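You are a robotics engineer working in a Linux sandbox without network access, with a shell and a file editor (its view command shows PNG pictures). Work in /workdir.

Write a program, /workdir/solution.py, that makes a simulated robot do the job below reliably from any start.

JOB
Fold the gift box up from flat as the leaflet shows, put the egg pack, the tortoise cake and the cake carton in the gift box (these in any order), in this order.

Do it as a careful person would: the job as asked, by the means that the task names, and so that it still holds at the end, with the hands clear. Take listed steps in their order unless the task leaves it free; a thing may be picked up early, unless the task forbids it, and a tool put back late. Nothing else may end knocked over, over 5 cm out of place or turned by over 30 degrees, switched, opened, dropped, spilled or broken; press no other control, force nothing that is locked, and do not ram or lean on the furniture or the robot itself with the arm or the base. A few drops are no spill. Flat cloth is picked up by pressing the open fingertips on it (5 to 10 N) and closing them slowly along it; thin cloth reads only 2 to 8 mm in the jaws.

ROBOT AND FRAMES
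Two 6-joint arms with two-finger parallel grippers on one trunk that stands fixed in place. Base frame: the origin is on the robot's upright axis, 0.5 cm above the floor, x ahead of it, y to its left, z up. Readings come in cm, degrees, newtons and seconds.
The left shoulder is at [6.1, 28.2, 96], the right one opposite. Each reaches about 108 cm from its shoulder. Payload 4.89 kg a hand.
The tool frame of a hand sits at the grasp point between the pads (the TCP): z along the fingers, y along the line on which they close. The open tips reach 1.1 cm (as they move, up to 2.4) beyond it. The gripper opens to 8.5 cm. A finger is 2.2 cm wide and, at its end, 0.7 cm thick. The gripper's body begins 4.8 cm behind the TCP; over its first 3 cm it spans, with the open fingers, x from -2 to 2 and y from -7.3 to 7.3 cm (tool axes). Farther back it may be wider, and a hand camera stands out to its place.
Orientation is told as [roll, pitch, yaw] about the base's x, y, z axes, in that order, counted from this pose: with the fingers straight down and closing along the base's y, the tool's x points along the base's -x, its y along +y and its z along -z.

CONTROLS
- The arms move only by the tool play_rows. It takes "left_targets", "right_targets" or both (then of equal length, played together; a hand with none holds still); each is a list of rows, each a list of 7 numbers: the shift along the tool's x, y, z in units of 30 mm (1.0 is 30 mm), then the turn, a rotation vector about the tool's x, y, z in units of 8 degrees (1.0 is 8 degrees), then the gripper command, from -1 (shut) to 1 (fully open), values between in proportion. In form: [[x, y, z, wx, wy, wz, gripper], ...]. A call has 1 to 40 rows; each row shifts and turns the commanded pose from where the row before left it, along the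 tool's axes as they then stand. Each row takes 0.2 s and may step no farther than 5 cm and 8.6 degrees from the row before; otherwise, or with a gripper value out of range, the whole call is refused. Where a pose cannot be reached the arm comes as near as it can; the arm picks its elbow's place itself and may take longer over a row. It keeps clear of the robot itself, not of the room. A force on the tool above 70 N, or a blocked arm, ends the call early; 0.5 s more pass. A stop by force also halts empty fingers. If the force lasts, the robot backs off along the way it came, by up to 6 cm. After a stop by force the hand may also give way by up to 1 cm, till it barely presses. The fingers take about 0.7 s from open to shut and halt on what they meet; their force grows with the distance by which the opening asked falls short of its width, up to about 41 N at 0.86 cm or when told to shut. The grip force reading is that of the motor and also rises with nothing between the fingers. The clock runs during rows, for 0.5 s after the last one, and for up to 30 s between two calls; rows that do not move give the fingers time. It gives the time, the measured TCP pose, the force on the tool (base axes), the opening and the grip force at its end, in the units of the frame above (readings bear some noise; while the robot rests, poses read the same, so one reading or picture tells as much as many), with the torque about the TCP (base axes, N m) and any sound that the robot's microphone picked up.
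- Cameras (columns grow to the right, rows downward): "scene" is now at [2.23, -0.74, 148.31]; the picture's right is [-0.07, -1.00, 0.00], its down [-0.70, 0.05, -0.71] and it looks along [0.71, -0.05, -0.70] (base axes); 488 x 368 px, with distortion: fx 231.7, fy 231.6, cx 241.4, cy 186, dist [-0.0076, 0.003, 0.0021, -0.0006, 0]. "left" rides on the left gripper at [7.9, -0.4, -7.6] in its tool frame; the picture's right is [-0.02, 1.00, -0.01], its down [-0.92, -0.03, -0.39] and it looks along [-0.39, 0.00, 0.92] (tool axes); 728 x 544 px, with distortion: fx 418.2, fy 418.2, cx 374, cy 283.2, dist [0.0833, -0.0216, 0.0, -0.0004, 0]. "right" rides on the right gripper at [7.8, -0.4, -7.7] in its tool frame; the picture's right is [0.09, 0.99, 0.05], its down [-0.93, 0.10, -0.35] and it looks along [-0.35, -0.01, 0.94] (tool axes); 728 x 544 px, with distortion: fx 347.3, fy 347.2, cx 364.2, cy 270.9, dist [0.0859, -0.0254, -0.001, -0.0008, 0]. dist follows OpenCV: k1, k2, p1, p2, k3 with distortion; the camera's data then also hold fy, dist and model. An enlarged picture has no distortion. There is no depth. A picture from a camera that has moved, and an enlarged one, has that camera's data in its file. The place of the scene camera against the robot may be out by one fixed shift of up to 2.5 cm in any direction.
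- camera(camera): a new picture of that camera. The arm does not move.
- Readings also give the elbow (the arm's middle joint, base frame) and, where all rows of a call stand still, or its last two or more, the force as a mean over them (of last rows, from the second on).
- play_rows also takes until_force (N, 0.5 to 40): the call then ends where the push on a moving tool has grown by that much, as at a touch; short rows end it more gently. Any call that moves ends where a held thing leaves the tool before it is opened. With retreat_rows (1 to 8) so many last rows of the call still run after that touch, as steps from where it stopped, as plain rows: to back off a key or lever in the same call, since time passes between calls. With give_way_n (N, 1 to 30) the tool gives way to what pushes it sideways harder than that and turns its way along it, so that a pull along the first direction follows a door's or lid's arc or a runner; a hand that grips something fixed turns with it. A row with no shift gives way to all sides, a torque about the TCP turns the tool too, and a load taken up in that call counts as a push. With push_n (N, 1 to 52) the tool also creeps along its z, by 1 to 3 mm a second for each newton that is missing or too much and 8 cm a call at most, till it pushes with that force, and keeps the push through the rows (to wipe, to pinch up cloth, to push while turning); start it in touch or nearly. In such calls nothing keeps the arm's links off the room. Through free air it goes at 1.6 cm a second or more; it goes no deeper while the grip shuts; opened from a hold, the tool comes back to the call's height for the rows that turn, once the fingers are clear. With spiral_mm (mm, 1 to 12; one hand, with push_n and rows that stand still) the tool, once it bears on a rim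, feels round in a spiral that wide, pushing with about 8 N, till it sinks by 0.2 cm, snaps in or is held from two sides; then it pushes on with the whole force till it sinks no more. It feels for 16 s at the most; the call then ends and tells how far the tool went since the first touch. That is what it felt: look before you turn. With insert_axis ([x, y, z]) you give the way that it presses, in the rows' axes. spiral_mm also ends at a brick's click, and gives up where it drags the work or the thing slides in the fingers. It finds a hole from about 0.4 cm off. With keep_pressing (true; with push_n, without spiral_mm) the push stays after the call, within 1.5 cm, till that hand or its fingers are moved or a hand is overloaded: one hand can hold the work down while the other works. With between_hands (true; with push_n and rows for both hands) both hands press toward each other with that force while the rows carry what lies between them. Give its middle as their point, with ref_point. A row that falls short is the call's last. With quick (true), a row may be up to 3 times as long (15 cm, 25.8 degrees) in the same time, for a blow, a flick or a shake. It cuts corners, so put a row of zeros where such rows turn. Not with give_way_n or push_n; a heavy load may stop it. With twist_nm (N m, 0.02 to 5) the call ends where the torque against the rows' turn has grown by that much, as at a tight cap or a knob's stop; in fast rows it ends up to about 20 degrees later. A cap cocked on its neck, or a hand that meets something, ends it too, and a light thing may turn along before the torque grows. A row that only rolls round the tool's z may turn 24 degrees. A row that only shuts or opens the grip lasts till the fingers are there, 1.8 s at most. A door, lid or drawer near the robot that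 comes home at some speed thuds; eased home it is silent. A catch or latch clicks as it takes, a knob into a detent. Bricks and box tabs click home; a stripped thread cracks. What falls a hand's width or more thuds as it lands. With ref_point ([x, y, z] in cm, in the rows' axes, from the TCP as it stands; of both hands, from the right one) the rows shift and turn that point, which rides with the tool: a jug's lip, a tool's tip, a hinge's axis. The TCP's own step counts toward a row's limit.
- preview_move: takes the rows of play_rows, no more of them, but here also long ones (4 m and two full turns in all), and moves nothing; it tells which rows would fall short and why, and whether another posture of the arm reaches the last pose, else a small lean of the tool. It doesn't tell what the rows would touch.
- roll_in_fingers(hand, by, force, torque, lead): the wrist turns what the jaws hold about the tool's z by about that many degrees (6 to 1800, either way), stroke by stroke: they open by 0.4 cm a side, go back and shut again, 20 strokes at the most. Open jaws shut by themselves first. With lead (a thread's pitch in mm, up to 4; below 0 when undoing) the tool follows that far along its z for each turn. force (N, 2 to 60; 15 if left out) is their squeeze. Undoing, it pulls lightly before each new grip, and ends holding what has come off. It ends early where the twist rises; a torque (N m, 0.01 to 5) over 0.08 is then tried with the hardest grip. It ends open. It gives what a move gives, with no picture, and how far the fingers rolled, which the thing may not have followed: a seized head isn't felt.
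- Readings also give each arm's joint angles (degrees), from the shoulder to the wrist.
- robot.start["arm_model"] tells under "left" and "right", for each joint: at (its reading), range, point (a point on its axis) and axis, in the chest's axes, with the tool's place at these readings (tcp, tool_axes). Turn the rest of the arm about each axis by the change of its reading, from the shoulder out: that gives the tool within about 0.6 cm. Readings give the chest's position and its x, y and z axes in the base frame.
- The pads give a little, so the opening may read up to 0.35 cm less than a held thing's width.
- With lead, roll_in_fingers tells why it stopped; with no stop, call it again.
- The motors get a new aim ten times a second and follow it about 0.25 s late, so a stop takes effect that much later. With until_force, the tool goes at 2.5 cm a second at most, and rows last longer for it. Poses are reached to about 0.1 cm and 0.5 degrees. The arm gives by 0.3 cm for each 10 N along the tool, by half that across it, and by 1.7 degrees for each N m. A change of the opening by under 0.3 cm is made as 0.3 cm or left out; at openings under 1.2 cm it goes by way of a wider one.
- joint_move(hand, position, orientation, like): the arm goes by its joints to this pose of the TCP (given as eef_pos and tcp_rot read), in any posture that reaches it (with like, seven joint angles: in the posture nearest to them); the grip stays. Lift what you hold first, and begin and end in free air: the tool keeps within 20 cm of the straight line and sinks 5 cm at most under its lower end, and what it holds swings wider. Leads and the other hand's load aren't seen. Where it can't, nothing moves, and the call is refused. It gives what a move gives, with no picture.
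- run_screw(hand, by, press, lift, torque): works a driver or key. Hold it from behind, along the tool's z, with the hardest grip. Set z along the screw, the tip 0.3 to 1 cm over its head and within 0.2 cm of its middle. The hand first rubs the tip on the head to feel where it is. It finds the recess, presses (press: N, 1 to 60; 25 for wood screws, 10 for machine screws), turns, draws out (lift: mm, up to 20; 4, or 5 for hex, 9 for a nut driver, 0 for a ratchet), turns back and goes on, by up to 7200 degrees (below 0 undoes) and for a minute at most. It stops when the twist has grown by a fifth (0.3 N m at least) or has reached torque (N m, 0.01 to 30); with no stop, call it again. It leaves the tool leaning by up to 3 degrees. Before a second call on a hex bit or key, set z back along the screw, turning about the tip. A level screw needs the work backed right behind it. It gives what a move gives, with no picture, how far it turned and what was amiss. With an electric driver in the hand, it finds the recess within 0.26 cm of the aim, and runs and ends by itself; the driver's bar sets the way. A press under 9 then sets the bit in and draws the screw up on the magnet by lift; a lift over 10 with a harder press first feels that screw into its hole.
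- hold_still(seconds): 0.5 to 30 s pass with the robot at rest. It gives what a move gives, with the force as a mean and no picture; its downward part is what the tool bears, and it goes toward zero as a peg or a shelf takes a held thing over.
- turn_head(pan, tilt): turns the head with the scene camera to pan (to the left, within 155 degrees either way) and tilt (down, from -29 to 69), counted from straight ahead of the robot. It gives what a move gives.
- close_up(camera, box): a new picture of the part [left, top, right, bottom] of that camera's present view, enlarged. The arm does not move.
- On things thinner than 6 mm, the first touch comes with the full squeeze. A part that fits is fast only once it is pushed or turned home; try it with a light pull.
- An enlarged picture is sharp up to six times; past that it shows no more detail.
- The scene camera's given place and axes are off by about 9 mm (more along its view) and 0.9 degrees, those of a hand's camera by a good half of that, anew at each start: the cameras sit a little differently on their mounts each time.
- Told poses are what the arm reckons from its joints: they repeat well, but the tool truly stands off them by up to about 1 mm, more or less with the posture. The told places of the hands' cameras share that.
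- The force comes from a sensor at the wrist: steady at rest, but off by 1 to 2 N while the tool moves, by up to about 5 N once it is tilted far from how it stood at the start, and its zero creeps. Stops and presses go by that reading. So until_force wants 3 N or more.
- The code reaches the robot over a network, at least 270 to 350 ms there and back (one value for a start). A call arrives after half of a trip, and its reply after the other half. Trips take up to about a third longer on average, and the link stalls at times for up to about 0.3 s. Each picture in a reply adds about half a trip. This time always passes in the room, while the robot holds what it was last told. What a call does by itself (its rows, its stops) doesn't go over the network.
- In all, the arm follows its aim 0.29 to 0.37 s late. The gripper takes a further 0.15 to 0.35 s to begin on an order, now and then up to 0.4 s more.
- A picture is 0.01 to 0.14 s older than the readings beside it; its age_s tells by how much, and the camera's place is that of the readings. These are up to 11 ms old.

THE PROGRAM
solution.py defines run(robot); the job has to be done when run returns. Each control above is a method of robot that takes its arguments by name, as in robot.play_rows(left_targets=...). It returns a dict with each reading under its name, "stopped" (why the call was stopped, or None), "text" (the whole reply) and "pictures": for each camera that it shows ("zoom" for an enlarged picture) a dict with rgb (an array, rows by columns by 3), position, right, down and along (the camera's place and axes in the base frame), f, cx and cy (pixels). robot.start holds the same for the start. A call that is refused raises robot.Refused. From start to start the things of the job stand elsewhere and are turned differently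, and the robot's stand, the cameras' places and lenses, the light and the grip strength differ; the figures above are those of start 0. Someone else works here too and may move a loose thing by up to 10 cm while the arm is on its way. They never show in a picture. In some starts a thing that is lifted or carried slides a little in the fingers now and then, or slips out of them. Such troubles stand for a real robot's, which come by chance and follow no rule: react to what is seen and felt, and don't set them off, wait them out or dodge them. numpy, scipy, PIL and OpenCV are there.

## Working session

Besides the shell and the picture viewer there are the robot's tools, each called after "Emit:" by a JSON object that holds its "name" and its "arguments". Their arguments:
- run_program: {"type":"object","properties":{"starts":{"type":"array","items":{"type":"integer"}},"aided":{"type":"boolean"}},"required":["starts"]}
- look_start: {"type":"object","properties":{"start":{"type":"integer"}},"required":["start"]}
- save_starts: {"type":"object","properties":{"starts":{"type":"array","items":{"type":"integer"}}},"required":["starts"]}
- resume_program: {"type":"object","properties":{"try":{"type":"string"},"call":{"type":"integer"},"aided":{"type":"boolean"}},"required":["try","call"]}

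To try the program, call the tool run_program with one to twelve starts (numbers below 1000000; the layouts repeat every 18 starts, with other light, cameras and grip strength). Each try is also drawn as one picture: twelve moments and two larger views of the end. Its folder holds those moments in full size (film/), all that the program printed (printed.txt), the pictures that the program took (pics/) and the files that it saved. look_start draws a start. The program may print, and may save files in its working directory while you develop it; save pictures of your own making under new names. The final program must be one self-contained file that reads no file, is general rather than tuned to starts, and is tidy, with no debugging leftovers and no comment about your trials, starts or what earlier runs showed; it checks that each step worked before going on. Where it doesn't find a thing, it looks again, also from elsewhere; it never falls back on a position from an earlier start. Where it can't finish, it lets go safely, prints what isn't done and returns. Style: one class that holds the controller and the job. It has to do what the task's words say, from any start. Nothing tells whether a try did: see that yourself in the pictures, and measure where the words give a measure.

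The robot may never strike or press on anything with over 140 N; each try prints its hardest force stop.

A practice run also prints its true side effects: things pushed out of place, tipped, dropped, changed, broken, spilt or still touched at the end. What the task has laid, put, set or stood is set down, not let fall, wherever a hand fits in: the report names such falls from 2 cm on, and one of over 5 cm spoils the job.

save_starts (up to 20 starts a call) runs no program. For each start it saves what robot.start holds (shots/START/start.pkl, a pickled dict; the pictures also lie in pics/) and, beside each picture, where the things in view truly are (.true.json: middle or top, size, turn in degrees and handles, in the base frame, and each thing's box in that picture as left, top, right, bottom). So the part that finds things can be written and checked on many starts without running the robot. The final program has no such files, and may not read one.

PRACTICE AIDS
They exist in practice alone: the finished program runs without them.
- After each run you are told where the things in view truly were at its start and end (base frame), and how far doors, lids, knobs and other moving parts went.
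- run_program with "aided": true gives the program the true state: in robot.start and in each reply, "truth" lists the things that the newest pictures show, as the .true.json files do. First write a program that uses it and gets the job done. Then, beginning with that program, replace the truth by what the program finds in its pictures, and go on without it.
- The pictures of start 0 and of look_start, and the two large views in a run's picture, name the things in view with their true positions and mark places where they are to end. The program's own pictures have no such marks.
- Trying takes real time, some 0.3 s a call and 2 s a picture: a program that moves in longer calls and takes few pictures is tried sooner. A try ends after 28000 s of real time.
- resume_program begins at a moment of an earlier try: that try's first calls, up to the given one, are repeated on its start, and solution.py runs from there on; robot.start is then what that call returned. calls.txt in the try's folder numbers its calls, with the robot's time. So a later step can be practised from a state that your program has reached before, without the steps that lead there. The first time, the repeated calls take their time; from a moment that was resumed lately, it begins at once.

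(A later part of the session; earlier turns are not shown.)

View /workdir/runs/073_start3601/film.png

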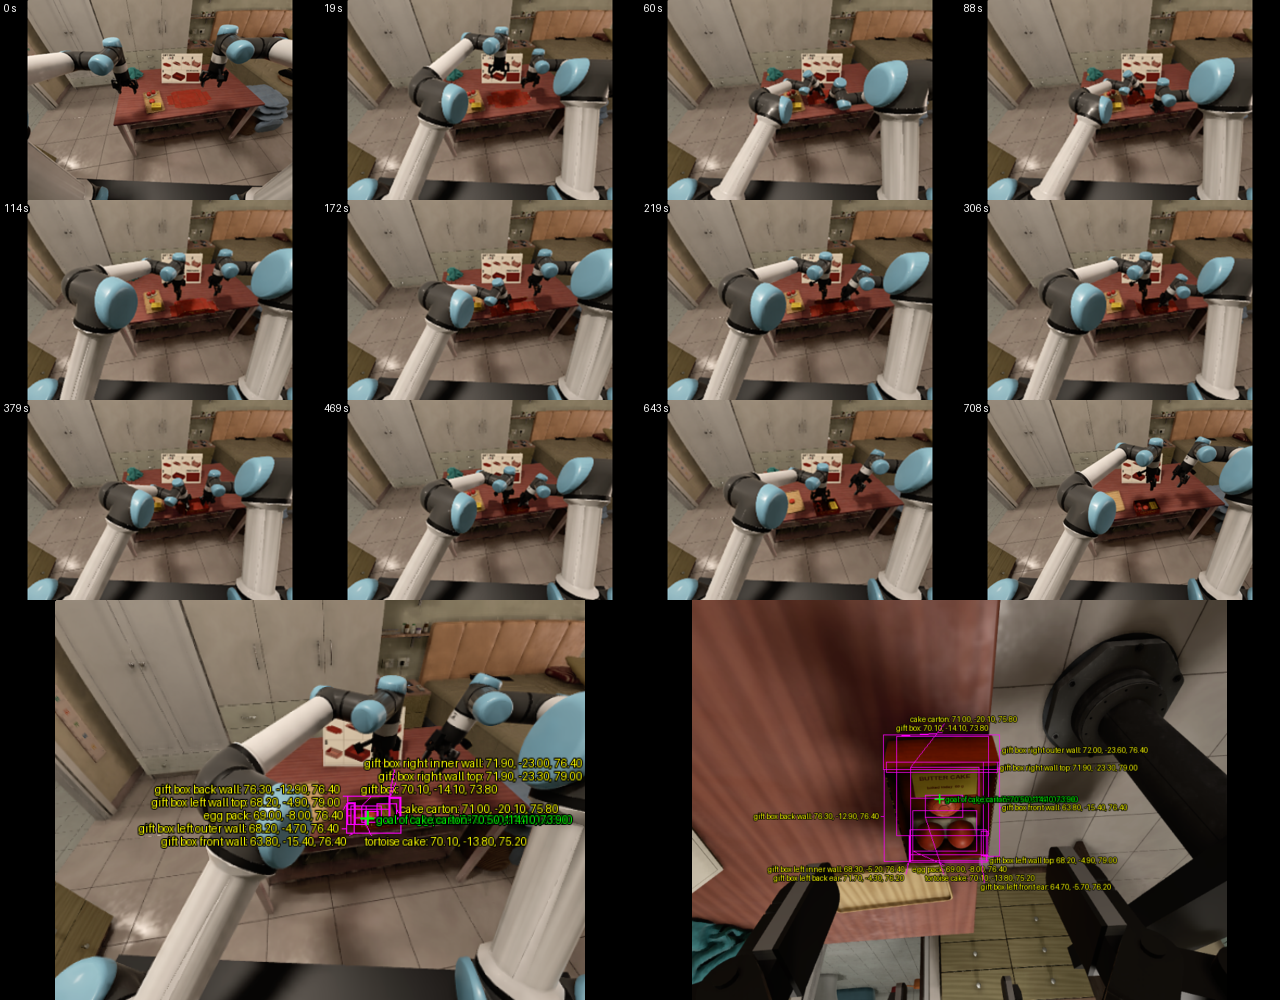

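Emit:
{"name": "run_program", "arguments": {"starts": [3609,3610,3611,3612,3613,3614,3615,3616,3617]}}

```text
start 3609: the program ran to its end; ended at 629 s after 291 calls; force stops 0; side effects: none; picture: runs/074_start3609/film.png
truly, at the start (base frame, cm): gift box middle [64.9, -17.8, 73.6], turned -87.0 degrees; egg pack middle [72.0, 11.8, 76.7], turned -88.0 degrees; gift box inside top [65.3, -17.8, 73.7], turned -87.0 degrees; tortoise cake middle [62.7, 15.6, 75.2], turned -22.0 degrees; cake carton middle [56.0, 16.6, 75.7], turned -102.0 degrees; gift box right outer wall middle [65.6, -30.0, 73.6], turned to 0.0 degrees (shut 90.0, open 0.0); gift box right wall top middle [65.7, -32.8, 73.6], turned to 0.0 degrees (shut 90.0, open 0.0); gift box right back ear middle [74.4, -29.4, 73.6], turned to 0.0 degrees (shut 90.0, open 0.0); gift box right inner wall middle [65.9, -35.6, 73.6], turned to 0.0 degrees (shut 90.0, open 0.0); gift box right front ear middle [56.8, -30.4, 73.6], turned to 0.0 degrees (shut 90.0, open 0.0); gift box back wall middle [73.8, -17.3, 73.6], turned to 0.0 degrees (shut 90.0, open 0.0); gift box front wall middle [55.9, -18.3, 73.6], turned to 0.0 degrees (shut 90.0, open 0.0); gift box left outer wall middle [64.1, -5.6, 73.6], turned to 0.0 degrees (shut 90.0, open 0.0); gift box left back ear middle [72.9, -5.1, 73.6], turned to 0.0 degrees (shut 90.0, open 0.0); sweets tray middle [63.4, 15.1, 74.1], turned -105.0 degrees; gift box left front ear middle [55.4, -6.2, 73.6], turned to 0.0 degrees (shut 90.0, open 0.0)
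truly, at the end (base frame, cm): gift box middle [65.6, -18.8, 73.6], turned -86.0 degrees; egg pack middle [65.3, -12.4, 76.5], turned 2.0 degrees; gift box inside top [66.0, -18.8, 73.7], turned -86.0 degrees; tortoise cake middle [65.5, -18.9, 75.0], turned -22.0 degrees; cake carton middle [66.2, -25.1, 75.5], turned 3.0 degrees; gift box right wall top middle [66.1, -28.2, 78.8], turned to 88.0 degrees (shut 90.0, open 0.0); gift box left wall top middle [65.0, -9.5, 78.8], turned to 89.4 degrees (shut 90.0, open 0.0); gift box front wall middle [59.2, -19.2, 76.2], turned to 89.4 degrees (shut 90.0, open 0.0); gift box back wall middle [71.9, -18.5, 76.2], turned to 89.4 degrees (shut 90.0, open 0.0); gift box right inner wall middle [66.1, -27.9, 76.3], turned to 91.2 degrees (shut 90.0, open 0.0); gift box left inner wall middle [65.0, -9.8, 76.3], turned to 89.8 degrees (shut 90.0, open 0.0); gift box right outer wall middle [66.1, -28.4, 76.2], turned to 89.5 degrees (shut 90.0, open 0.0); gift box left outer wall middle [65.0, -9.3, 76.2], turned to 89.5 degrees (shut 90.0, open 0.0); gift box right front ear middle [62.6, -28.4, 76.1], turned to 89.6 degrees (shut 90.0, open 0.0); gift box left front ear middle [61.4, -9.7, 76.1], turned to 89.6 degrees (shut 90.0, open 0.0); gift box right back ear middle [69.7, -28.0, 76.1], turned to 89.6 degrees (shut 90.0, open 0.0)
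truly, parts that move: gift box right outer wall turns from 90 (shut) to 0 (open) degrees: 0 at the start, 0 to 90.8 on the way, 89.5 at the end; gift box right wall top turns from 90 (shut) to 0 (open) degrees: 0 at the start, 0 to 103.3 on the way, 88 at the end; gift box right back ear turns from 90 (shut) to 0 (open) degrees: 0 at the start, -35.7 to 143.9 on the way, 89.6 at the end; gift box right inner wall turns from 90 (shut) to 0 (open) degrees: 0 at the start, -0.8 to 97.2 on the way, 91.2 at the end; gift box right front ear turns from 90 (shut) to 0 (open) degrees: 0 at the start, -35.9 to 144.3 on the way, 89.6 at the end; gift box back wall turns from 90 (shut) to 0 (open) degrees: 0 at the start, 0 to 151.7 on the way, 89.4 at the end; gift box front wall turns from 90 (shut) to 0 (open) degrees: 0 at the start, 0 to 151.7 on the way, 89.4 at the end; gift box left outer wall turns from 90 (shut) to 0 (open) degrees: 0 at the start, 0 to 90.5 on the way, 89.5 at the end

start 3610: the program ran to its end; ended at 686 s after 317 calls; force stops 0; side effects: none; picture: runs/074_start3610/film.png
truly, at the start (base frame, cm): gift box middle [53.7, -19.0, 75.1], turned -100.0 degrees; egg pack middle [69.2, 17.3, 78.0], turned 86.0 degrees; gift box inside top [54.1, -19.1, 75.2], turned -100.0 degrees; tortoise cake middle [60.1, 18.4, 76.7], turned 26.0 degrees; cake carton middle [52.6, 19.5, 77.3], turned 99.0 degrees; sweets tray middle [59.7, 17.9, 75.6], turned -97.0 degrees; gift box right outer wall middle [51.6, -31.1, 75.1], turned to 0.0 degrees (shut 90.0, open 0.0); gift box right front ear middle [43.0, -29.5, 75.1], turned to 0.0 degrees (shut 90.0, open 0.0); gift box right wall top middle [51.1, -33.9, 75.1], turned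 to 0.0 degrees (shut 90.0, open 0.0); gift box front wall middle [44.9, -17.5, 75.1], turned to 0.0 degrees (shut 90.0, open 0.0); gift box right inner wall middle [50.7, -36.6, 75.1], turned to 0.0 degrees (shut 90.0, open 0.0); gift box right back ear middle [60.3, -32.5, 75.1], turned to 0.0 degrees (shut 90.0, open 0.0); gift box back wall middle [62.5, -20.6, 75.1], turned to 0.0 degrees (shut 90.0, open 0.0); gift box left outer wall middle [55.8, -7.0, 75.1], turned to 0.0 degrees (shut 90.0, open 0.0); gift box left front ear middle [47.1, -5.6, 75.1], turned to 0.0 degrees (shut 90.0, open 0.0); gift box left inner wall middle [56.8, -1.5, 75.1], turned to 0.0 degrees (shut 90.0, open 0.0)
truly, at the end (base frame, cm): gift box middle [54.2, -20.1, 75.1], turned -100.0 degrees; egg pack middle [54.9, -13.8, 77.8], turned 174.0 degrees; gift box inside top [54.6, -20.2, 75.2], turned -100.0 degrees; tortoise cake middle [54.3, -19.9, 76.5], turned 26.0 degrees; cake carton middle [53.0, -26.4, 77.1], turned 171.0 degrees; gift box left wall top middle [55.7, -10.8, 80.3], turned to 89.0 degrees (shut 90.0, open 0.0); gift box right wall top middle [52.6, -29.3, 80.3], turned to 88.6 degrees (shut 90.0, open 0.0); gift box back wall middle [60.5, -21.1, 77.7], turned to 89.4 degrees (shut 90.0, open 0.0); gift box front wall middle [47.9, -19.0, 77.7], turned to 89.4 degrees (shut 90.0, open 0.0); gift box left inner wall middle [55.7, -11.1, 77.7], turned to 90.2 degrees (shut 90.0, open 0.0); gift box right inner wall middle [52.7, -29.0, 77.7], turned to 90.6 degrees (shut 90.0, open 0.0); gift box left outer wall middle [55.8, -10.6, 77.7], turned to 89.5 degrees (shut 90.0, open 0.0); gift box right outer wall middle [52.6, -29.6, 77.7], turned to 89.5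 degrees (shut 90.0, open 0.0); gift box left back ear middle [59.3, -11.4, 77.6], turned to 89.6 degrees (shut 90.0, open 0.0); gift box left front ear middle [52.2, -10.3, 77.6], turned to 89.6 degrees (shut 90.0, open 0.0); gift box right back ear middle [56.2, -29.9, 77.6], turned to 89.6 degrees (shut 90.0, open 0.0)
truly, parts that move: gift box right outer wall turns from 90 (shut) to 0 (open) degrees: 0 at the start, 0 to 90.9 on the way, 89.5 at the end; gift box right front ear turns from 90 (shut) to 0 (open) degrees: 0 at the start, -38.5 to 146 on the way, 89.6 at the end; gift box right wall top turns from 90 (shut) to 0 (open) degrees: 0 at the start, 0 to 103.1 on the way, 88.6 at the end; gift box front wall turns from 90 (shut) to 0 (open) degrees: 0 at the start, 0 to 152.2 on the way, 89.4 at the end; gift box right inner wall turns from 90 (shut) to 0 (open) degrees: 0 at the start, 0 to 107.5 on the way, 90.6 at the end; gift box right back ear turns from 90 (shut) to 0 (open) degrees: 0 at the start, -34.6 to 143.2 on the way, 89.6 at the end; gift box back wall turns from 90 (shut) to 0 (open) degrees: 0 at the start, 0 to 151.5 on the way, 89.4 at the end; gift box left outer wall turns from 90 (shut) to 0 (open) degrees: 0 at the start, 0 to 90.5 on the way, 89.5 at the end

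start 3611: the program ran to its end; ended at 657 s after 315 calls; force stops 0; side effects: none; picture: runs/074_start3611/film.png
truly, at the start (base frame, cm): gift box middle [52.1, -17.8, 73.8], turned -95.0 degrees; egg pack middle [67.0, 17.7, 76.7], turned 90.0 degrees; gift box inside top [52.5, -17.8, 73.9], turned -95.0 degrees; tortoise cake middle [59.2, 16.6, 75.3], turned 105.0 degrees; cake carton middle [50.1, 15.8, 76.1], turned -77.0 degrees; gift box back wall middle [61.0, -18.6, 73.8], turned to 0.0 degrees (shut 90.0, open 0.0); gift box right back ear middle [59.7, -30.7, 73.8], turned to 0.0 degrees (shut 90.0, open 0.0); gift box right outer wall middle [50.9, -29.9, 73.8], turned to 0.0 degrees (shut 90.0, open 0.0); gift box left back ear middle [62.0, -6.5, 73.8], turned to 0.0 degrees (shut 90.0, open 0.0); gift box left outer wall middle [53.3, -5.6, 73.8], turned to 0.0 degrees (shut 90.0, open 0.0); gift box leaflet middle [84.0, -22.7, 87.0], turned -104.0 degrees; gift box front wall middle [43.2, -16.9, 73.8], turned to 0.0 degrees (shut 90.0, open 0.0); gift box right wall top middle [50.7, -32.7, 73.8], turned to 0.0 degrees (shut 90.0, open 0.0); gift box left wall top middle [53.5, -2.8, 73.8], turned to 0.0 degrees (shut 90.0, open 0.0); gift box right inner wall middle [50.4, -35.5, 73.8], turned to 0.0 degrees (shut 90.0, open 0.0); gift box right front ear middle [42.2, -29.0, 73.8], turned to 0.0 degrees (shut 90.0, open 0.0)
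truly, at the end (base frame, cm): gift box middle [52.6, -18.7, 73.8], turned -95.0 degrees; egg pack middle [53.5, -12.6, 76.5], turned 173.0 degrees; gift box inside top [53.0, -18.7, 73.9], turned -95.0 degrees; tortoise cake middle [52.5, -18.9, 75.2], turned 104.0 degrees; cake carton middle [51.9, -25.2, 75.9], turned -4.0 degrees; gift box right wall top middle [51.8, -28.0, 79.0], turned to 89.8 degrees (shut 90.0, open 0.0); gift box left wall top middle [53.3, -9.3, 79.0], turned to 88.7 degrees (shut 90.0, open 0.0); gift box front wall middle [46.2, -18.2, 76.4], turned to 89.4 degrees (shut 90.0, open 0.0); gift box back wall middle [58.9, -19.2, 76.4], turned to 89.4 degrees (shut 90.0, open 0.0); gift box right inner wall middle [51.8, -27.8, 76.5], turned to 89.4 degrees (shut 90.0, open 0.0); gift box right outer wall middle [51.8, -28.3, 76.5], turned to 89.5 degrees (shut 90.0, open 0.0); gift box left inner wall middle [53.3, -9.6, 76.5], turned to 90.6 degrees (shut 90.0, open 0.0); gift box left outer wall middle [53.3, -9.1, 76.5], turned to 89.5 degrees (shut 90.0, open 0.0); gift box right front ear middle [48.3, -27.7, 76.3], turned to 89.6 degrees (shut 90.0, open 0.0); gift box right back ear middle [55.4, -28.3, 76.3], turned to 89.6 degrees (shut 90.0, open 0.0); gift box left front ear middle [49.7, -9.1, 76.3], turned to 89.6 degrees (shut 90.0, open 0.0)
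truly, parts that move: gift box back wall turns from 90 (shut) to 0 (open) degrees: 0 at the start, 0 to 153.3 on the way, 89.4 at the end; gift box right back ear turns from 90 (shut) to 0 (open) degrees: 0 at the start, -43.1 to 144 on the way, 89.6 at the end; gift box right outer wall turns from 90 (shut) to 0 (open) degrees: 0 at the start, 0 to 91 on the way, 89.5 at the end; gift box left back ear turns from 90 (shut) to 0 (open) degrees: 0 at the start, -43.1 to 144.6 on the way, 89.6 at the end; gift box left outer wall turns from 90 (shut) to 0 (open) degrees: 0 at the start, 0 to 90.5 on the way, 89.5 at the end; gift box front wall turns from 90 (shut) to 0 (open) degrees: 0 at the start, 0 to 150.6 on the way, 89.4 at the end; gift box right wall top turns from 90 (shut) to 0 (open) degrees: 0 at the start, 0 to 101 on the way, 89.8 at the end; gift box left wall top turns from 90 (shut) to 0 (open) degrees: 0 at the start, 0 to 102.9 on the way, 88.7 at the end

start 3612: the program ran to its end; ended at 711 s after 325 calls; force stops 0; side effects: none; picture: runs/074_start3612/film.png
truly, at the start (base frame, cm): gift box middle [51.8, -23.7, 74.5], turned -87.0 degrees; egg pack middle [62.8, 5.7, 77.8], turned 76.0 degrees; gift box inside top [52.2, -23.7, 74.6], turned -87.0 degrees; tortoise cake middle [54.2, 8.0, 76.2], turned -58.0 degrees; cake carton middle [46.9, 13.5, 76.7], turned 161.0 degrees; gift box right back ear middle [61.2, -35.4, 74.5], turned to 0.0 degrees (shut 90.0, open 0.0); gift box right outer wall middle [52.5, -35.9, 74.5], turned to 0.0 degrees (shut 90.0, open 0.0); gift box right wall top middle [52.6, -38.7, 74.5], turned to 0.0 degrees (shut 90.0, open 0.0); gift box back wall middle [60.7,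 -23.2, 74.5], turned to 0.0 degrees (shut 90.0, open 0.0); gift box right inner wall middle [52.8, -41.5, 74.5], turned to 0.0 degrees (shut 90.0, open 0.0); gift box right front ear middle [43.7, -36.3, 74.5], turned to 0.0 degrees (shut 90.0, open 0.0); gift box front wall middle [42.8, -24.2, 74.5], turned to 0.0 degrees (shut 90.0, open 0.0); gift box leaflet middle [84.0, -22.9, 87.7], turned -77.0 degrees; gift box left back ear middle [59.9, -11.1, 74.5], turned to 0.0 degrees (shut 90.0, open 0.0); gift box left outer wall middle [51.1, -11.6, 74.5], turned to 0.0 degrees (shut 90.0, open 0.0); gift box left wall top middle [51.0, -8.7, 74.5], turned to 0.0 degrees (shut 90.0, open 0.0)
truly, at the end (base frame, cm): gift box middle [52.3, -24.8, 74.5], turned -87.0 degrees; egg pack middle [52.2, -18.4, 77.6], turned -179.0 degrees; gift box inside top [52.7, -24.8, 74.6], turned -87.0 degrees; tortoise cake middle [52.3, -24.6, 76.0], turned -58.0 degrees; cake carton middle [52.4, -31.0, 76.5], turned -177.0 degrees; gift box left wall top middle [51.8, -15.5, 79.7], turned to 88.7 degrees (shut 90.0, open 0.0); gift box right wall top middle [52.9, -34.2, 79.7], turned to 89.1 degrees (shut 90.0, open 0.0); gift box back wall middle [58.7, -24.5, 77.1], turned to 89.4 degrees (shut 90.0, open 0.0); gift box front wall middle [46.0, -25.2, 77.1], turned to 89.4 degrees (shut 90.0, open 0.0); gift box left inner wall middle [51.8, -15.7, 77.2], turned to 90.5 degrees (shut 90.0, open 0.0); gift box right inner wall middle [52.9, -33.9, 77.2], turned to 90.1 degrees (shut 90.0, open 0.0); gift box left outer wall middle [51.8, -15.2, 77.1], turned to 89.5 degrees (shut 90.0, open 0.0); gift box right outer wall middle [52.9, -34.4, 77.1], turned to 89.5 degrees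 (shut 90.0, open 0.0); gift box left back ear middle [55.4, -15.3, 77.0], turned to 89.6 degrees (shut 90.0, open 0.0); gift box left front ear middle [48.3, -15.7, 77.0], turned to 89.6 degrees (shut 90.0, open 0.0); gift box right front ear middle [49.3, -34.4, 77.0], turned to 89.6 degrees (shut 90.0, open 0.0)
truly, parts that move: gift box right back ear turns from 90 (shut) to 0 (open) degrees: 0 at the start, -33.6 to 143.7 on the way, 89.6 at the end; gift box right outer wall turns from 90 (shut) to 0 (open) degrees: 0 at the start, 0 to 91.3 on the way, 89.5 at the end; gift box right wall top turns from 90 (shut) to 0 (open) degrees: 0 at the start, -0.5 to 103 on the way, 89.1 at the end; gift box back wall turns from 90 (shut) to 0 (open) degrees: 0 at the start, 0 to 151.2 on the way, 89.4 at the end; gift box right inner wall turns from 90 (shut) to 0 (open) degrees: 0 at the start, 0 to 105.7 on the way, 90.1 at the end; gift box right front ear turns from 90 (shut) to 0 (open) degrees: 0 at the start, -34.7 to 142.8 on the way, 89.6 at the end; gift box front wall turns from 90 (shut) to 0 (open) degrees: 0 at the start, 0 to 151.4 on the way, 89.4 at the end; gift box left back ear turns from 90 (shut) to 0 (open) degrees: 0 at the start, -33.6 to 142.7 on the way, 89.6 at the end

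start 3613: the program ran to its end; ended at 659 s after 300 calls; force stops 0; side effects: none; picture: runs/074_start3613/film.png
truly, at the start (base frame, cm): gift box middle [60.8, -18.4, 73.4], turned -98.0 degrees; egg pack middle [77.3, 17.0, 76.6], turned 92.0 degrees; gift box inside top [61.2, -18.5, 73.5], turned -98.0 degrees; tortoise cake middle [65.4, 18.5, 75.0], turned 178.0 degrees; cake carton middle [57.3, 19.6, 75.5], turned -83.0 degrees; sweets tray middle [66.6, 18.0, 74.0], turned -92.0 degrees; gift box right back ear middle [67.7, -31.7, 73.4], turned to 0.0 degrees (shut 90.0, open 0.0); gift box right outer wall middle [59.0, -30.5, 73.4], turned to 0.0 degrees (shut 90.0, open 0.0); gift box right wall top middle [58.6, -33.3, 73.4], turned to 0.0 degrees (shut 90.0, open 0.0); gift box right inner wall middle [58.2, -36.0, 73.4], turned to 0.0 degrees (shut 90.0, open 0.0); gift box back wall middle [69.7, -19.7, 73.4], turned to 0.0 degrees (shut 90.0, open 0.0); gift box right front ear middle [50.3, -29.2, 73.4], turned to 0.0 degrees (shut 90.0, open 0.0); gift box front wall middle [51.9, -17.1, 73.4], turned to 0.0 degrees (shut 90.0, open 0.0); gift box leaflet middle [94.9, -18.7, 86.6], turned -93.0 degrees; gift box left inner wall middle [63.4, -0.8, 73.4], turned to 0.0 degrees (shut 90.0, open 0.0); gift box left back ear middle [71.3, -7.7, 73.4], turned to 0.0 degrees (shut 90.0, open 0.0)
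truly, at the end (base frame, cm): gift box middle [61.3, -19.7, 73.4], turned -98.0 degrees; egg pack middle [62.2, -13.7, 76.4], turned 170.0 degrees; gift box inside top [61.7, -19.8, 73.5], turned -98.0 degrees; tortoise cake middle [61.3, -19.9, 74.7], turned 179.0 degrees; cake carton middle [60.4, -26.1, 75.3], turned -8.0 degrees; gift box right wall top middle [60.0, -29.0, 78.6], turned to 89.0 degrees (shut 90.0, open 0.0); gift box left wall top middle [62.6, -10.4, 78.6], turned to 89.2 degrees (shut 90.0, open 0.0); gift box front wall middle [54.9, -18.9, 76.0], turned to 88.9 degrees (shut 90.0, open 0.0); gift box back wall middle [67.6, -20.6, 76.0], turned to 88.9 degrees (shut 90.0, open 0.0); gift box right inner wall middle [60.0, -28.7, 76.1], turned to 90.2 degrees (shut 90.0, open 0.0); gift box right outer wall middle [60.0, -29.3, 76.0], turned to 89.5 degrees (shut 90.0, open 0.0); gift box left inner wall middle [62.5, -10.7, 76.1], turned to 90.0 degrees (shut 90.0, open 0.0); gift box right front ear middle [56.5, -28.5, 75.9], turned to 89.6 degrees (shut 90.0, open 0.0); gift box left outer wall middle [62.6, -10.2, 76.0], turned to 89.5 degrees (shut 90.0, open 0.0); gift box right back ear middle [63.6, -29.5, 75.9], turned to 89.6 degrees (shut 90.0, open 0.0); gift box left front ear middle [59.0, -10.0, 75.9], turned to 89.6 degrees (shut 90.0, open 0.0)
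truly, parts that move: gift box right back ear turns from 90 (shut) to 0 (open) degrees: 0 at the start, -39.6 to 144.6 on the way, 89.6 at the end; gift box right outer wall turns from 90 (shut) to 0 (open) degrees: 0 at the start, 0 to 90.8 on the way, 89.5 at the end; gift box right wall top turns from 90 (shut) to 0 (open) degrees: 0 at the start, 0 to 100.9 on the way, 89 at the end; gift box right inner wall turns from 90 (shut) to 0 (open) degrees: 0 at the start, -0.2 to 106 on the way, 90.2 at the end; gift box back wall turns from 90 (shut) to 0 (open) degrees: 0 at the start, 0 to 152.6 on the way, 88.9 at the end; gift box right front ear turns from 90 (shut) to 0 (open) degrees: 0 at the start, -33.7 to 144.1 on the way, 89.6 at the end; gift box front wall turns from 90 (shut) to 0 (open) degrees: 0 at the start, 0 to 151.2 on the way, 88.9 at the end; gift box left inner wall turns from 90 (shut) to 0 (open) degrees: 0 at the start, 0 to 106.5 on the way, 90 at the end

start 3614: the program ran to its end; ended at 648 s after 315 calls; force stops 0; side effects: none; picture: runs/074_start3614/film.png
truly, at the start (base frame, cm): gift box middle [45.5, -13.2, 73.2], turned -87.0 degrees; egg pack middle [51.8, 21.6, 76.2], turned 121.0 degrees; gift box inside top [45.9, -13.2, 73.3], turned -87.0 degrees; tortoise cake middle [42.9, 22.1, 74.9], turned -36.0 degrees; cake carton middle [34.1, 20.7, 75.3], turned 17.0 degrees; gift box leaflet middle [79.0, -7.7, 86.4], turned -83.0 degrees; gift box right back ear middle [54.9, -24.9, 73.2], turned to 0.0 degrees (shut 90.0, open 0.0); gift box back wall middle [54.4, -12.7, 73.2], turned to 0.0 degrees (shut 90.0, open 0.0); gift box right outer wall middle [46.1, -25.4, 73.2], turned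 to 0.0 degrees (shut 90.0, open 0.0); gift box right wall top middle [46.3, -28.2, 73.2], turned to 0.0 degrees (shut 90.0, open 0.0); gift box right inner wall middle [46.4, -31.0, 73.2], turned to 0.0 degrees (shut 90.0, open 0.0); sweets tray middle [43.4, 21.2, 73.8], turned -81.0 degrees; gift box left back ear middle [53.6, -0.6, 73.2], turned to 0.0 degrees (shut 90.0, open 0.0); gift box right front ear middle [37.3, -25.8, 73.2], turned to 0.0 degrees (shut 90.0, open 0.0); gift box left outer wall middle [44.8, -1.0, 73.2], turned to 0.0 degrees (shut 90.0, open 0.0); gift box front wall middle [36.5, -13.7, 73.2], turned to 0.0 degrees (shut 90.0, open 0.0)
truly, at the end (base frame, cm): gift box middle [46.2, -14.6, 73.2], turned -87.0 degrees; egg pack middle [46.3, -8.6, 76.0], turned 180.0 degrees; gift box inside top [46.6, -14.6, 73.3], turned -87.0 degrees; tortoise cake middle [46.3, -15.0, 74.7], turned -36.0 degrees; cake carton middle [46.8, -21.2, 75.1], turned 4.0 degrees; gift box right wall top middle [46.8, -24.0, 78.4], turned to 90.3 degrees (shut 90.0, open 0.0); gift box left wall top middle [45.6, -5.3, 78.4], turned to 88.9 degrees (shut 90.0, open 0.0); gift box front wall middle [39.8, -15.0, 75.8], turned to 89.0 degrees (shut 90.0, open 0.0); gift box back wall middle [52.6, -14.3, 75.8], turned to 88.9 degrees (shut 90.0, open 0.0); gift box right inner wall middle [46.7, -23.7, 75.9], turned to 88.9 degrees (shut 90.0, open 0.0); gift box right outer wall middle [46.8, -24.2, 75.8], turned to 89.5 degrees (shut 90.0, open 0.0); gift box left inner wall middle [45.7, -5.6, 75.9], turned to 90.4 degrees (shut 90.0, open 0.0); gift box right back ear middle [50.3, -23.8, 75.7], turned to 89.6 degrees (shut 90.0, open 0.0); gift box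 right front ear middle [43.2, -24.2, 75.7], turned to 89.6 degrees (shut 90.0, open 0.0); gift box left outer wall middle [45.6, -5.1, 75.8], turned to 89.5 degrees (shut 90.0, open 0.0); gift box left back ear middle [49.2, -5.1, 75.7], turned to 89.6 degrees (shut 90.0, open 0.0)
truly, parts that move: gift box right back ear turns from 90 (shut) to 0 (open) degrees: 0 at the start, -40 to 143.5 on the way, 89.6 at the end; gift box back wall turns from 90 (shut) to 0 (open) degrees: 0 at the start, 0 to 152.6 on the way, 88.9 at the end; gift box right outer wall turns from 90 (shut) to 0 (open) degrees: 0 at the start, 0 to 91.1 on the way, 89.5 at the end; gift box right wall top turns from 90 (shut) to 0 (open) degrees: 0 at the start, 0 to 101.6 on the way, 90.3 at the end; gift box right inner wall turns from 90 (shut) to 0 (open) degrees: 0 at the start, 0 to 106 on the way, 88.9 at the end; gift box left back ear turns from 90 (shut) to 0 (open) degrees: 0 at the start, -40 to 144.7 on the way, 89.6 at the end; gift box right front ear turns from 90 (shut) to 0 (open) degrees: 0 at the start, -35.6 to 144 on the way, 89.6 at the end; gift box left outer wall turns from 90 (shut) to 0 (open) degrees: 0 at the start, 0 to 90.5 on the way, 89.5 at the end

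start 3615: the program ran to its end; ended at 742 s after 340 calls; force stops 1, the hardest at 70 N; side effects: none; picture: runs/074_start3615/film.png
truly, at the start (base frame, cm): gift box middle [42.2, -35.9, 73.9], turned -101.0 degrees; egg pack middle [58.1, -1.6, 77.1], turned -75.0 degrees; gift box inside top [42.6, -36.0, 74.0], turned -101.0 degrees; tortoise cake middle [48.8, -2.8, 75.5], turned 159.0 degrees; cake carton middle [39.3, -5.0, 76.0], turned 84.0 degrees; gift box right back ear middle [48.5, -49.5, 73.9], turned to 0.0 degrees (shut 90.0, open 0.0); sweets tray middle [49.0, -3.8, 74.4], turned -81.0 degrees; gift box right wall top middle [39.4, -50.7, 73.9], turned to 0.0 degrees (shut 90.0, open 0.0); gift box right outer wall middle [39.9, -47.9, 73.9], turned to 0.0 degrees (shut 90.0, open 0.0); gift box right inner wall middle [38.8, -53.4, 73.9], turned to 0.0 degrees (shut 90.0, open 0.0); gift box back wall middle [51.0, -37.6, 73.9], turned to 0.0 degrees (shut 90.0, open 0.0); gift box right front ear middle [31.3, -46.2, 73.9], turned to 0.0 degrees (shut 90.0, open 0.0); gift box leaflet middle [76.1, -39.1, 87.0], turned -106.0 degrees; gift box left inner wall middle [45.5, -18.4, 73.9], turned to 0.0 degrees (shut 90.0, open 0.0); gift box front wall middle [33.4, -34.2, 73.9], turned to 0.0 degrees (shut 90.0, open 0.0); gift box left wall top middle [45.0, -21.1, 73.9], turned to 0.0 degrees (shut 90.0, open 0.0)
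truly, at the end (base frame, cm): gift box middle [52.7, -31.3, 73.8], turned -101.0 degrees; egg pack middle [53.9, -25.6, 76.9], turned -12.0 degrees; gift box inside top [53.1, -31.4, 73.9], turned -101.0 degrees; tortoise cake middle [52.6, -31.7, 75.3], turned 157.0 degrees; cake carton middle [51.4, -37.8, 75.7], turned 169.0 degrees; gift box right wall top middle [50.9, -40.5, 79.1], turned to 88.9 degrees (shut 90.0, open 0.0); gift box left wall top middle [54.6, -22.1, 79.1], turned to 89.2 degrees (shut 90.0, open 0.0); gift box front wall middle [46.5, -30.0, 76.5], turned to 89.4 degrees (shut 90.0, open 0.0); gift box back wall middle [59.0, -32.6, 76.5], turned to 90.0 degrees (shut 90.0, open 0.0); gift box right inner wall middle [50.9, -40.2, 76.5], turned to 90.3 degrees (shut 90.0, open 0.0); gift box right outer wall middle [50.8, -40.7, 76.5], turned to 89.5 degrees (shut 90.0, open 0.0); gift box left inner wall middle [54.5, -22.4, 76.5], turned to 90.0 degrees (shut 90.0, open 0.0); gift box right front ear middle [47.4, -39.8, 76.3], turned to 89.6 degrees (shut 90.0, open 0.0); gift box right back ear middle [54.3, -41.2, 76.3], turned to 89.6 degrees (shut 90.0, open 0.0); gift box left outer wall middle [54.6, -21.9, 76.5], turned to 89.5 degrees (shut 90.0, open 0.0); gift box left front ear middle [51.1, -21.4, 76.3], turned to 89.6 degrees (shut 90.0, open 0.0)
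truly, parts that move: gift box right back ear turns from 90 (shut) to 0 (open) degrees: 0 at the start, -48.6 to 144.8 on the way, 89.6 at the end; gift box right wall top turns from 90 (shut) to 0 (open) degrees: 0 at the start, 0 to 103 on the way, 88.9 at the end; gift box right outer wall turns from 90 (shut) to 0 (open) degrees: 0 at the start, 0 to 90.7 on the way, 89.5 at the end; gift box right inner wall turns from 90 (shut) to 0 (open) degrees: 0 at the start, 0 to 107.2 on the way, 90.3 at the end; gift box back wall turns from 90 (shut) to 0 (open) degrees: 0 at the start, 0 to 154.6 on the way, 90 at the end; gift box right front ear turns from 90 (shut) to 0 (open) degrees: 0 at the start, -37.3 to 144.8 on the way, 89.6 at the end; gift box left inner wall turns from 90 (shut) to 0 (open) degrees: 0 at the start, -0.4 to 106.6 on the way, 90 at the end; gift box front wall turns from 90 (shut) to 0 (open) degrees: 0 at the start, 0 to 152 on the way, 89.4 at the end

start 3616: the program ran to its end; ended at 677 s after 301 calls; force stops 1, the hardest at 70 N; side effects: none; picture: runs/074_start3616/film.png
truly, at the start (base frame, cm): gift box middle [47.8, -15.3, 74.4], turned -87.0 degrees; egg pack middle [59.5, 19.7, 77.4], turned 88.0 degrees; gift box inside top [48.2, -15.2, 74.5], turned -87.0 degrees; tortoise cake middle [50.2, 21.5, 75.9], turned -139.0 degrees; cake carton middle [42.5, 24.2, 76.6], turned -128.0 degrees; gift box leaflet middle [80.1, -14.9, 87.6], turned -80.0 degrees; sweets tray middle [50.1, 20.9, 74.9], turned -104.0 degrees; gift box right back ear middle [57.3, -26.9, 74.4], turned to 0.0 degrees (shut 90.0, open 0.0); gift box back wall middle [56.8, -14.8, 74.4], turned to 0.0 degrees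 (shut 90.0, open 0.0); gift box right outer wall middle [48.5, -27.4, 74.4], turned to 0.0 degrees (shut 90.0, open 0.0); gift box right wall top middle [48.6, -30.3, 74.4], turned to 0.0 degrees (shut 90.0, open 0.0); gift box right inner wall middle [48.8, -33.0, 74.4], turned to 0.0 degrees (shut 90.0, open 0.0); gift box left inner wall middle [46.9, 2.5, 74.4], turned to 0.0 degrees (shut 90.0, open 0.0); gift box left wall top middle [47.0, -0.2, 74.4], turned to 0.0 degrees (shut 90.0, open 0.0); gift box left back ear middle [56.0, -2.6, 74.4], turned to 0.0 degrees (shut 90.0, open 0.0); gift box right front ear middle [39.7, -27.9, 74.4], turned to 0.0 degrees (shut 90.0, open 0.0)
truly, at the end (base frame, cm): gift box middle [48.5, -16.3, 74.4], turned -87.0 degrees; egg pack middle [48.3, -10.3, 77.2], turned -176.0 degrees; gift box inside top [48.9, -16.3, 74.5], turned -87.0 degrees; tortoise cake middle [48.6, -16.6, 75.7], turned -140.0 degrees; cake carton middle [48.8, -22.7, 76.4], turned 3.0 degrees; gift box right wall top middle [49.0, -25.6, 79.6], turned to 89.2 degrees (shut 90.0, open 0.0); gift box left wall top middle [48.0, -6.9, 79.6], turned to 88.8 degrees (shut 90.0, open 0.0); gift box back wall middle [54.9, -15.9, 77.0], turned to 89.0 degrees (shut 90.0, open 0.0); gift box front wall middle [42.2, -16.6, 77.0], turned to 89.4 degrees (shut 90.0, open 0.0); gift box right inner wall middle [49.0, -25.4, 77.1], turned to 90.0 degrees (shut 90.0, open 0.0); gift box right outer wall middle [49.0, -25.9, 77.0], turned to 89.5 degrees (shut 90.0, open 0.0); gift box left inner wall middle [48.0, -7.2, 77.1], turned to 90.4 degrees (shut 90.0, open 0.0); gift box right front ear middle [45.5, -25.8, 76.9], turned to 89.6 degrees (shut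 90.0, open 0.0); gift box left outer wall middle [48.0, -6.7, 77.0], turned to 89.5 degrees (shut 90.0, open 0.0); gift box left back ear middle [51.6, -6.7, 76.9], turned to 89.6 degrees (shut 90.0, open 0.0); gift box left front ear middle [44.5, -7.1, 76.9], turned to 89.6 degrees (shut 90.0, open 0.0)
truly, parts that move: gift box right back ear turns from 90 (shut) to 0 (open) degrees: 0 at the start, -39.1 to 143.6 on the way, 89.6 at the end; gift box back wall turns from 90 (shut) to 0 (open) degrees: 0 at the start, 0 to 152.4 on the way, 89 at the end; gift box right outer wall turns from 90 (shut) to 0 (open) degrees: 0 at the start, 0 to 90.8 on the way, 89.5 at the end; gift box right wall top turns from 90 (shut) to 0 (open) degrees: 0 at the start, 0 to 102.6 on the way, 89.2 at the end; gift box right inner wall turns from 90 (shut) to 0 (open) degrees: 0 at the start, -0.4 to 106.2 on the way, 90 at the end; gift box left inner wall turns from 90 (shut) to 0 (open) degrees: 0 at the start, -1.6 to 107.4 on the way, 90.4 at the end; gift box left wall top turns from 90 (shut) to 0 (open) degrees: 0 at the start, 0 to 102.9 on the way, 88.8 at the end; gift box left back ear turns from 90 (shut) to 0 (open) degrees: 0 at the start, -39.1 to 146.3 on the way, 89.6 at the end

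start 3617: the program ran to its end; ended at 671 s after 307 calls; force stops 0; side effects: none; picture: runs/074_start3617/film.png
truly, at the start (base frame, cm): gift box middle [59.8, -19.8, 74.4], turned -83.0 degrees; egg pack middle [66.4, 16.6, 77.4], turned -122.0 degrees; gift box inside top [60.2, -19.8, 74.5], turned -83.0 degrees; tortoise cake middle [56.6, 16.1, 76.0], turned 60.0 degrees; cake carton middle [47.8, 18.0, 76.8], turned -171.0 degrees; gift box right outer wall middle [61.4, -31.9, 74.4], turned to 0.0 degrees (shut 90.0, open 0.0); gift box right wall top middle [61.8, -34.7, 74.4], turned to 0.0 degrees (shut 90.0, open 0.0); sweets tray middle [57.0, 17.0, 75.0], turned -100.0 degrees; gift box right back ear middle [70.1, -30.7, 74.4], turned to 0.0 degrees (shut 90.0, open 0.0); gift box right inner wall middle [62.1, -37.5, 74.4], turned to 0.0 degrees (shut 90.0, open 0.0); gift box right front ear middle [52.7, -33.0, 74.4], turned to 0.0 degrees (shut 90.0, open 0.0); gift box back wall middle [68.7, -18.6, 74.4], turned to 0.0 degrees (shut 90.0, open 0.0); gift box front wall middle [51.0, -21.0, 74.4], turned to 0.0 degrees (shut 90.0, open 0.0); gift box left outer wall middle [58.3, -7.7, 74.4], turned to 0.0 degrees (shut 90.0, open 0.0); gift box left back ear middle [67.0, -6.6, 74.4], turned to 0.0 degrees (shut 90.0, open 0.0); gift box left front ear middle [49.6, -8.9, 74.4], turned to 0.0 degrees (shut 90.0, open 0.0)
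truly, at the end (base frame, cm): gift box middle [60.6, -21.2, 74.4], turned -82.0 degrees; egg pack middle [60.2, -14.9, 77.2], turned 5.0 degrees; gift box inside top [61.0, -21.1, 74.5], turned -82.0 degrees; tortoise cake middle [60.6, -21.1, 75.7], turned 61.0 degrees; cake carton middle [61.2, -27.3, 76.5], turned -173.0 degrees; gift box left wall top middle [59.4, -11.9, 79.6], turned to 89.3 degrees (shut 90.0, open 0.0); gift box right wall top middle [61.9, -30.5, 79.6], turned to 89.5 degrees (shut 90.0, open 0.0); gift box front wall middle [54.3, -22.0, 77.0], turned to 89.4 degrees (shut 90.0, open 0.0); gift box back wall middle [66.9, -20.3, 77.0], turned to 89.4 degrees (shut 90.0, open 0.0); gift box left inner wall middle [59.4, -12.2, 77.1], turned to 89.9 degrees (shut 90.0, open 0.0); gift box right inner wall middle [61.8, -30.2, 77.1], turned to 89.7 degrees (shut 90.0, open 0.0); gift box left outer wall middle [59.3, -11.7, 77.0], turned to 89.5 degrees (shut 90.0, open 0.0); gift box right outer wall middle [61.9, -30.7, 77.0], turned to 89.5 degrees (shut 90.0, open 0.0); gift box left front ear middle [55.8, -12.4, 76.9], turned to 89.6 degrees (shut 90.0, open 0.0); gift box left back ear middle [62.9, -11.4, 76.9], turned to 89.6 degrees (shut 90.0, open 0.0); gift box right front ear middle [58.3, -30.9, 76.9], turned to 89.6 degrees (shut 90.0, open 0.0)
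truly, parts that move: gift box right outer wall turns from 90 (shut) to 0 (open) degrees: 0 at the start, 0 to 90.7 on the way, 89.5 at the end; gift box right wall top turns from 90 (shut) to 0 (open) degrees: 0 at the start, 0 to 102.7 on the way, 89.5 at the end; gift box right back ear turns from 90 (shut) to 0 (open) degrees: 0 at the start, -43 to 145.1 on the way, 89.6 at the end; gift box right inner wall turns from 90 (shut) to 0 (open) degrees: 0 at the start, 0 to 95.8 on the way, 89.7 at the end; gift box right front ear turns from 90 (shut) to 0 (open) degrees: 0 at the start, -39.9 to 144.3 on the way, 89.6 at the end; gift box back wall turns from 90 (shut) to 0 (open) degrees: 0 at the start, 0 to 153.3 on the way, 89.4 at the end; gift box front wall turns from 90 (shut) to 0 (open) degrees: 0 at the start, 0 to 152.5 on the way, 89.4 at the end; gift box left outer wall turns from 90 (shut) to 0 (open) degrees: 0 at the start, 0 to 90.5 on the way, 89.5 at the end
```

```bash
cd /workdir && for d in runs/074_*; do echo "$d: $(cat $d/printed.txt | head -5)"; done; for s in 3615 3616; do echo == $s; ls runs/074_start$s; grep -n -i -E "70 N|force" runs/074_start$s/calls.txt | grep -v until_force | cut -c1-300 | head; head -5 runs/074_start$s/calls.txt | cut -c1-250; done
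```

```text
runs/074_start3609: 
runs/074_start3610: 
runs/074_start3611: 
runs/074_start3612: 
runs/074_start3613: 
runs/074_start3614: 
runs/074_start3615: 
runs/074_start3616: 
runs/074_start3617: 
== 3615
calls.txt
film
film.png
pics
printed.txt
solution.py
1 0.2 s camera
2 4.5 s play_rows
3 7.5 s play_rows
4 7.9 s camera
5 8.5 s camera
== 3616
calls.txt
film
film.png
pics
printed.txt
solution.py
1 0.2 s camera
2 5.0 s play_rows
3 8.2 s play_rows
4 8.7 s camera
5 9.2 s camera
```

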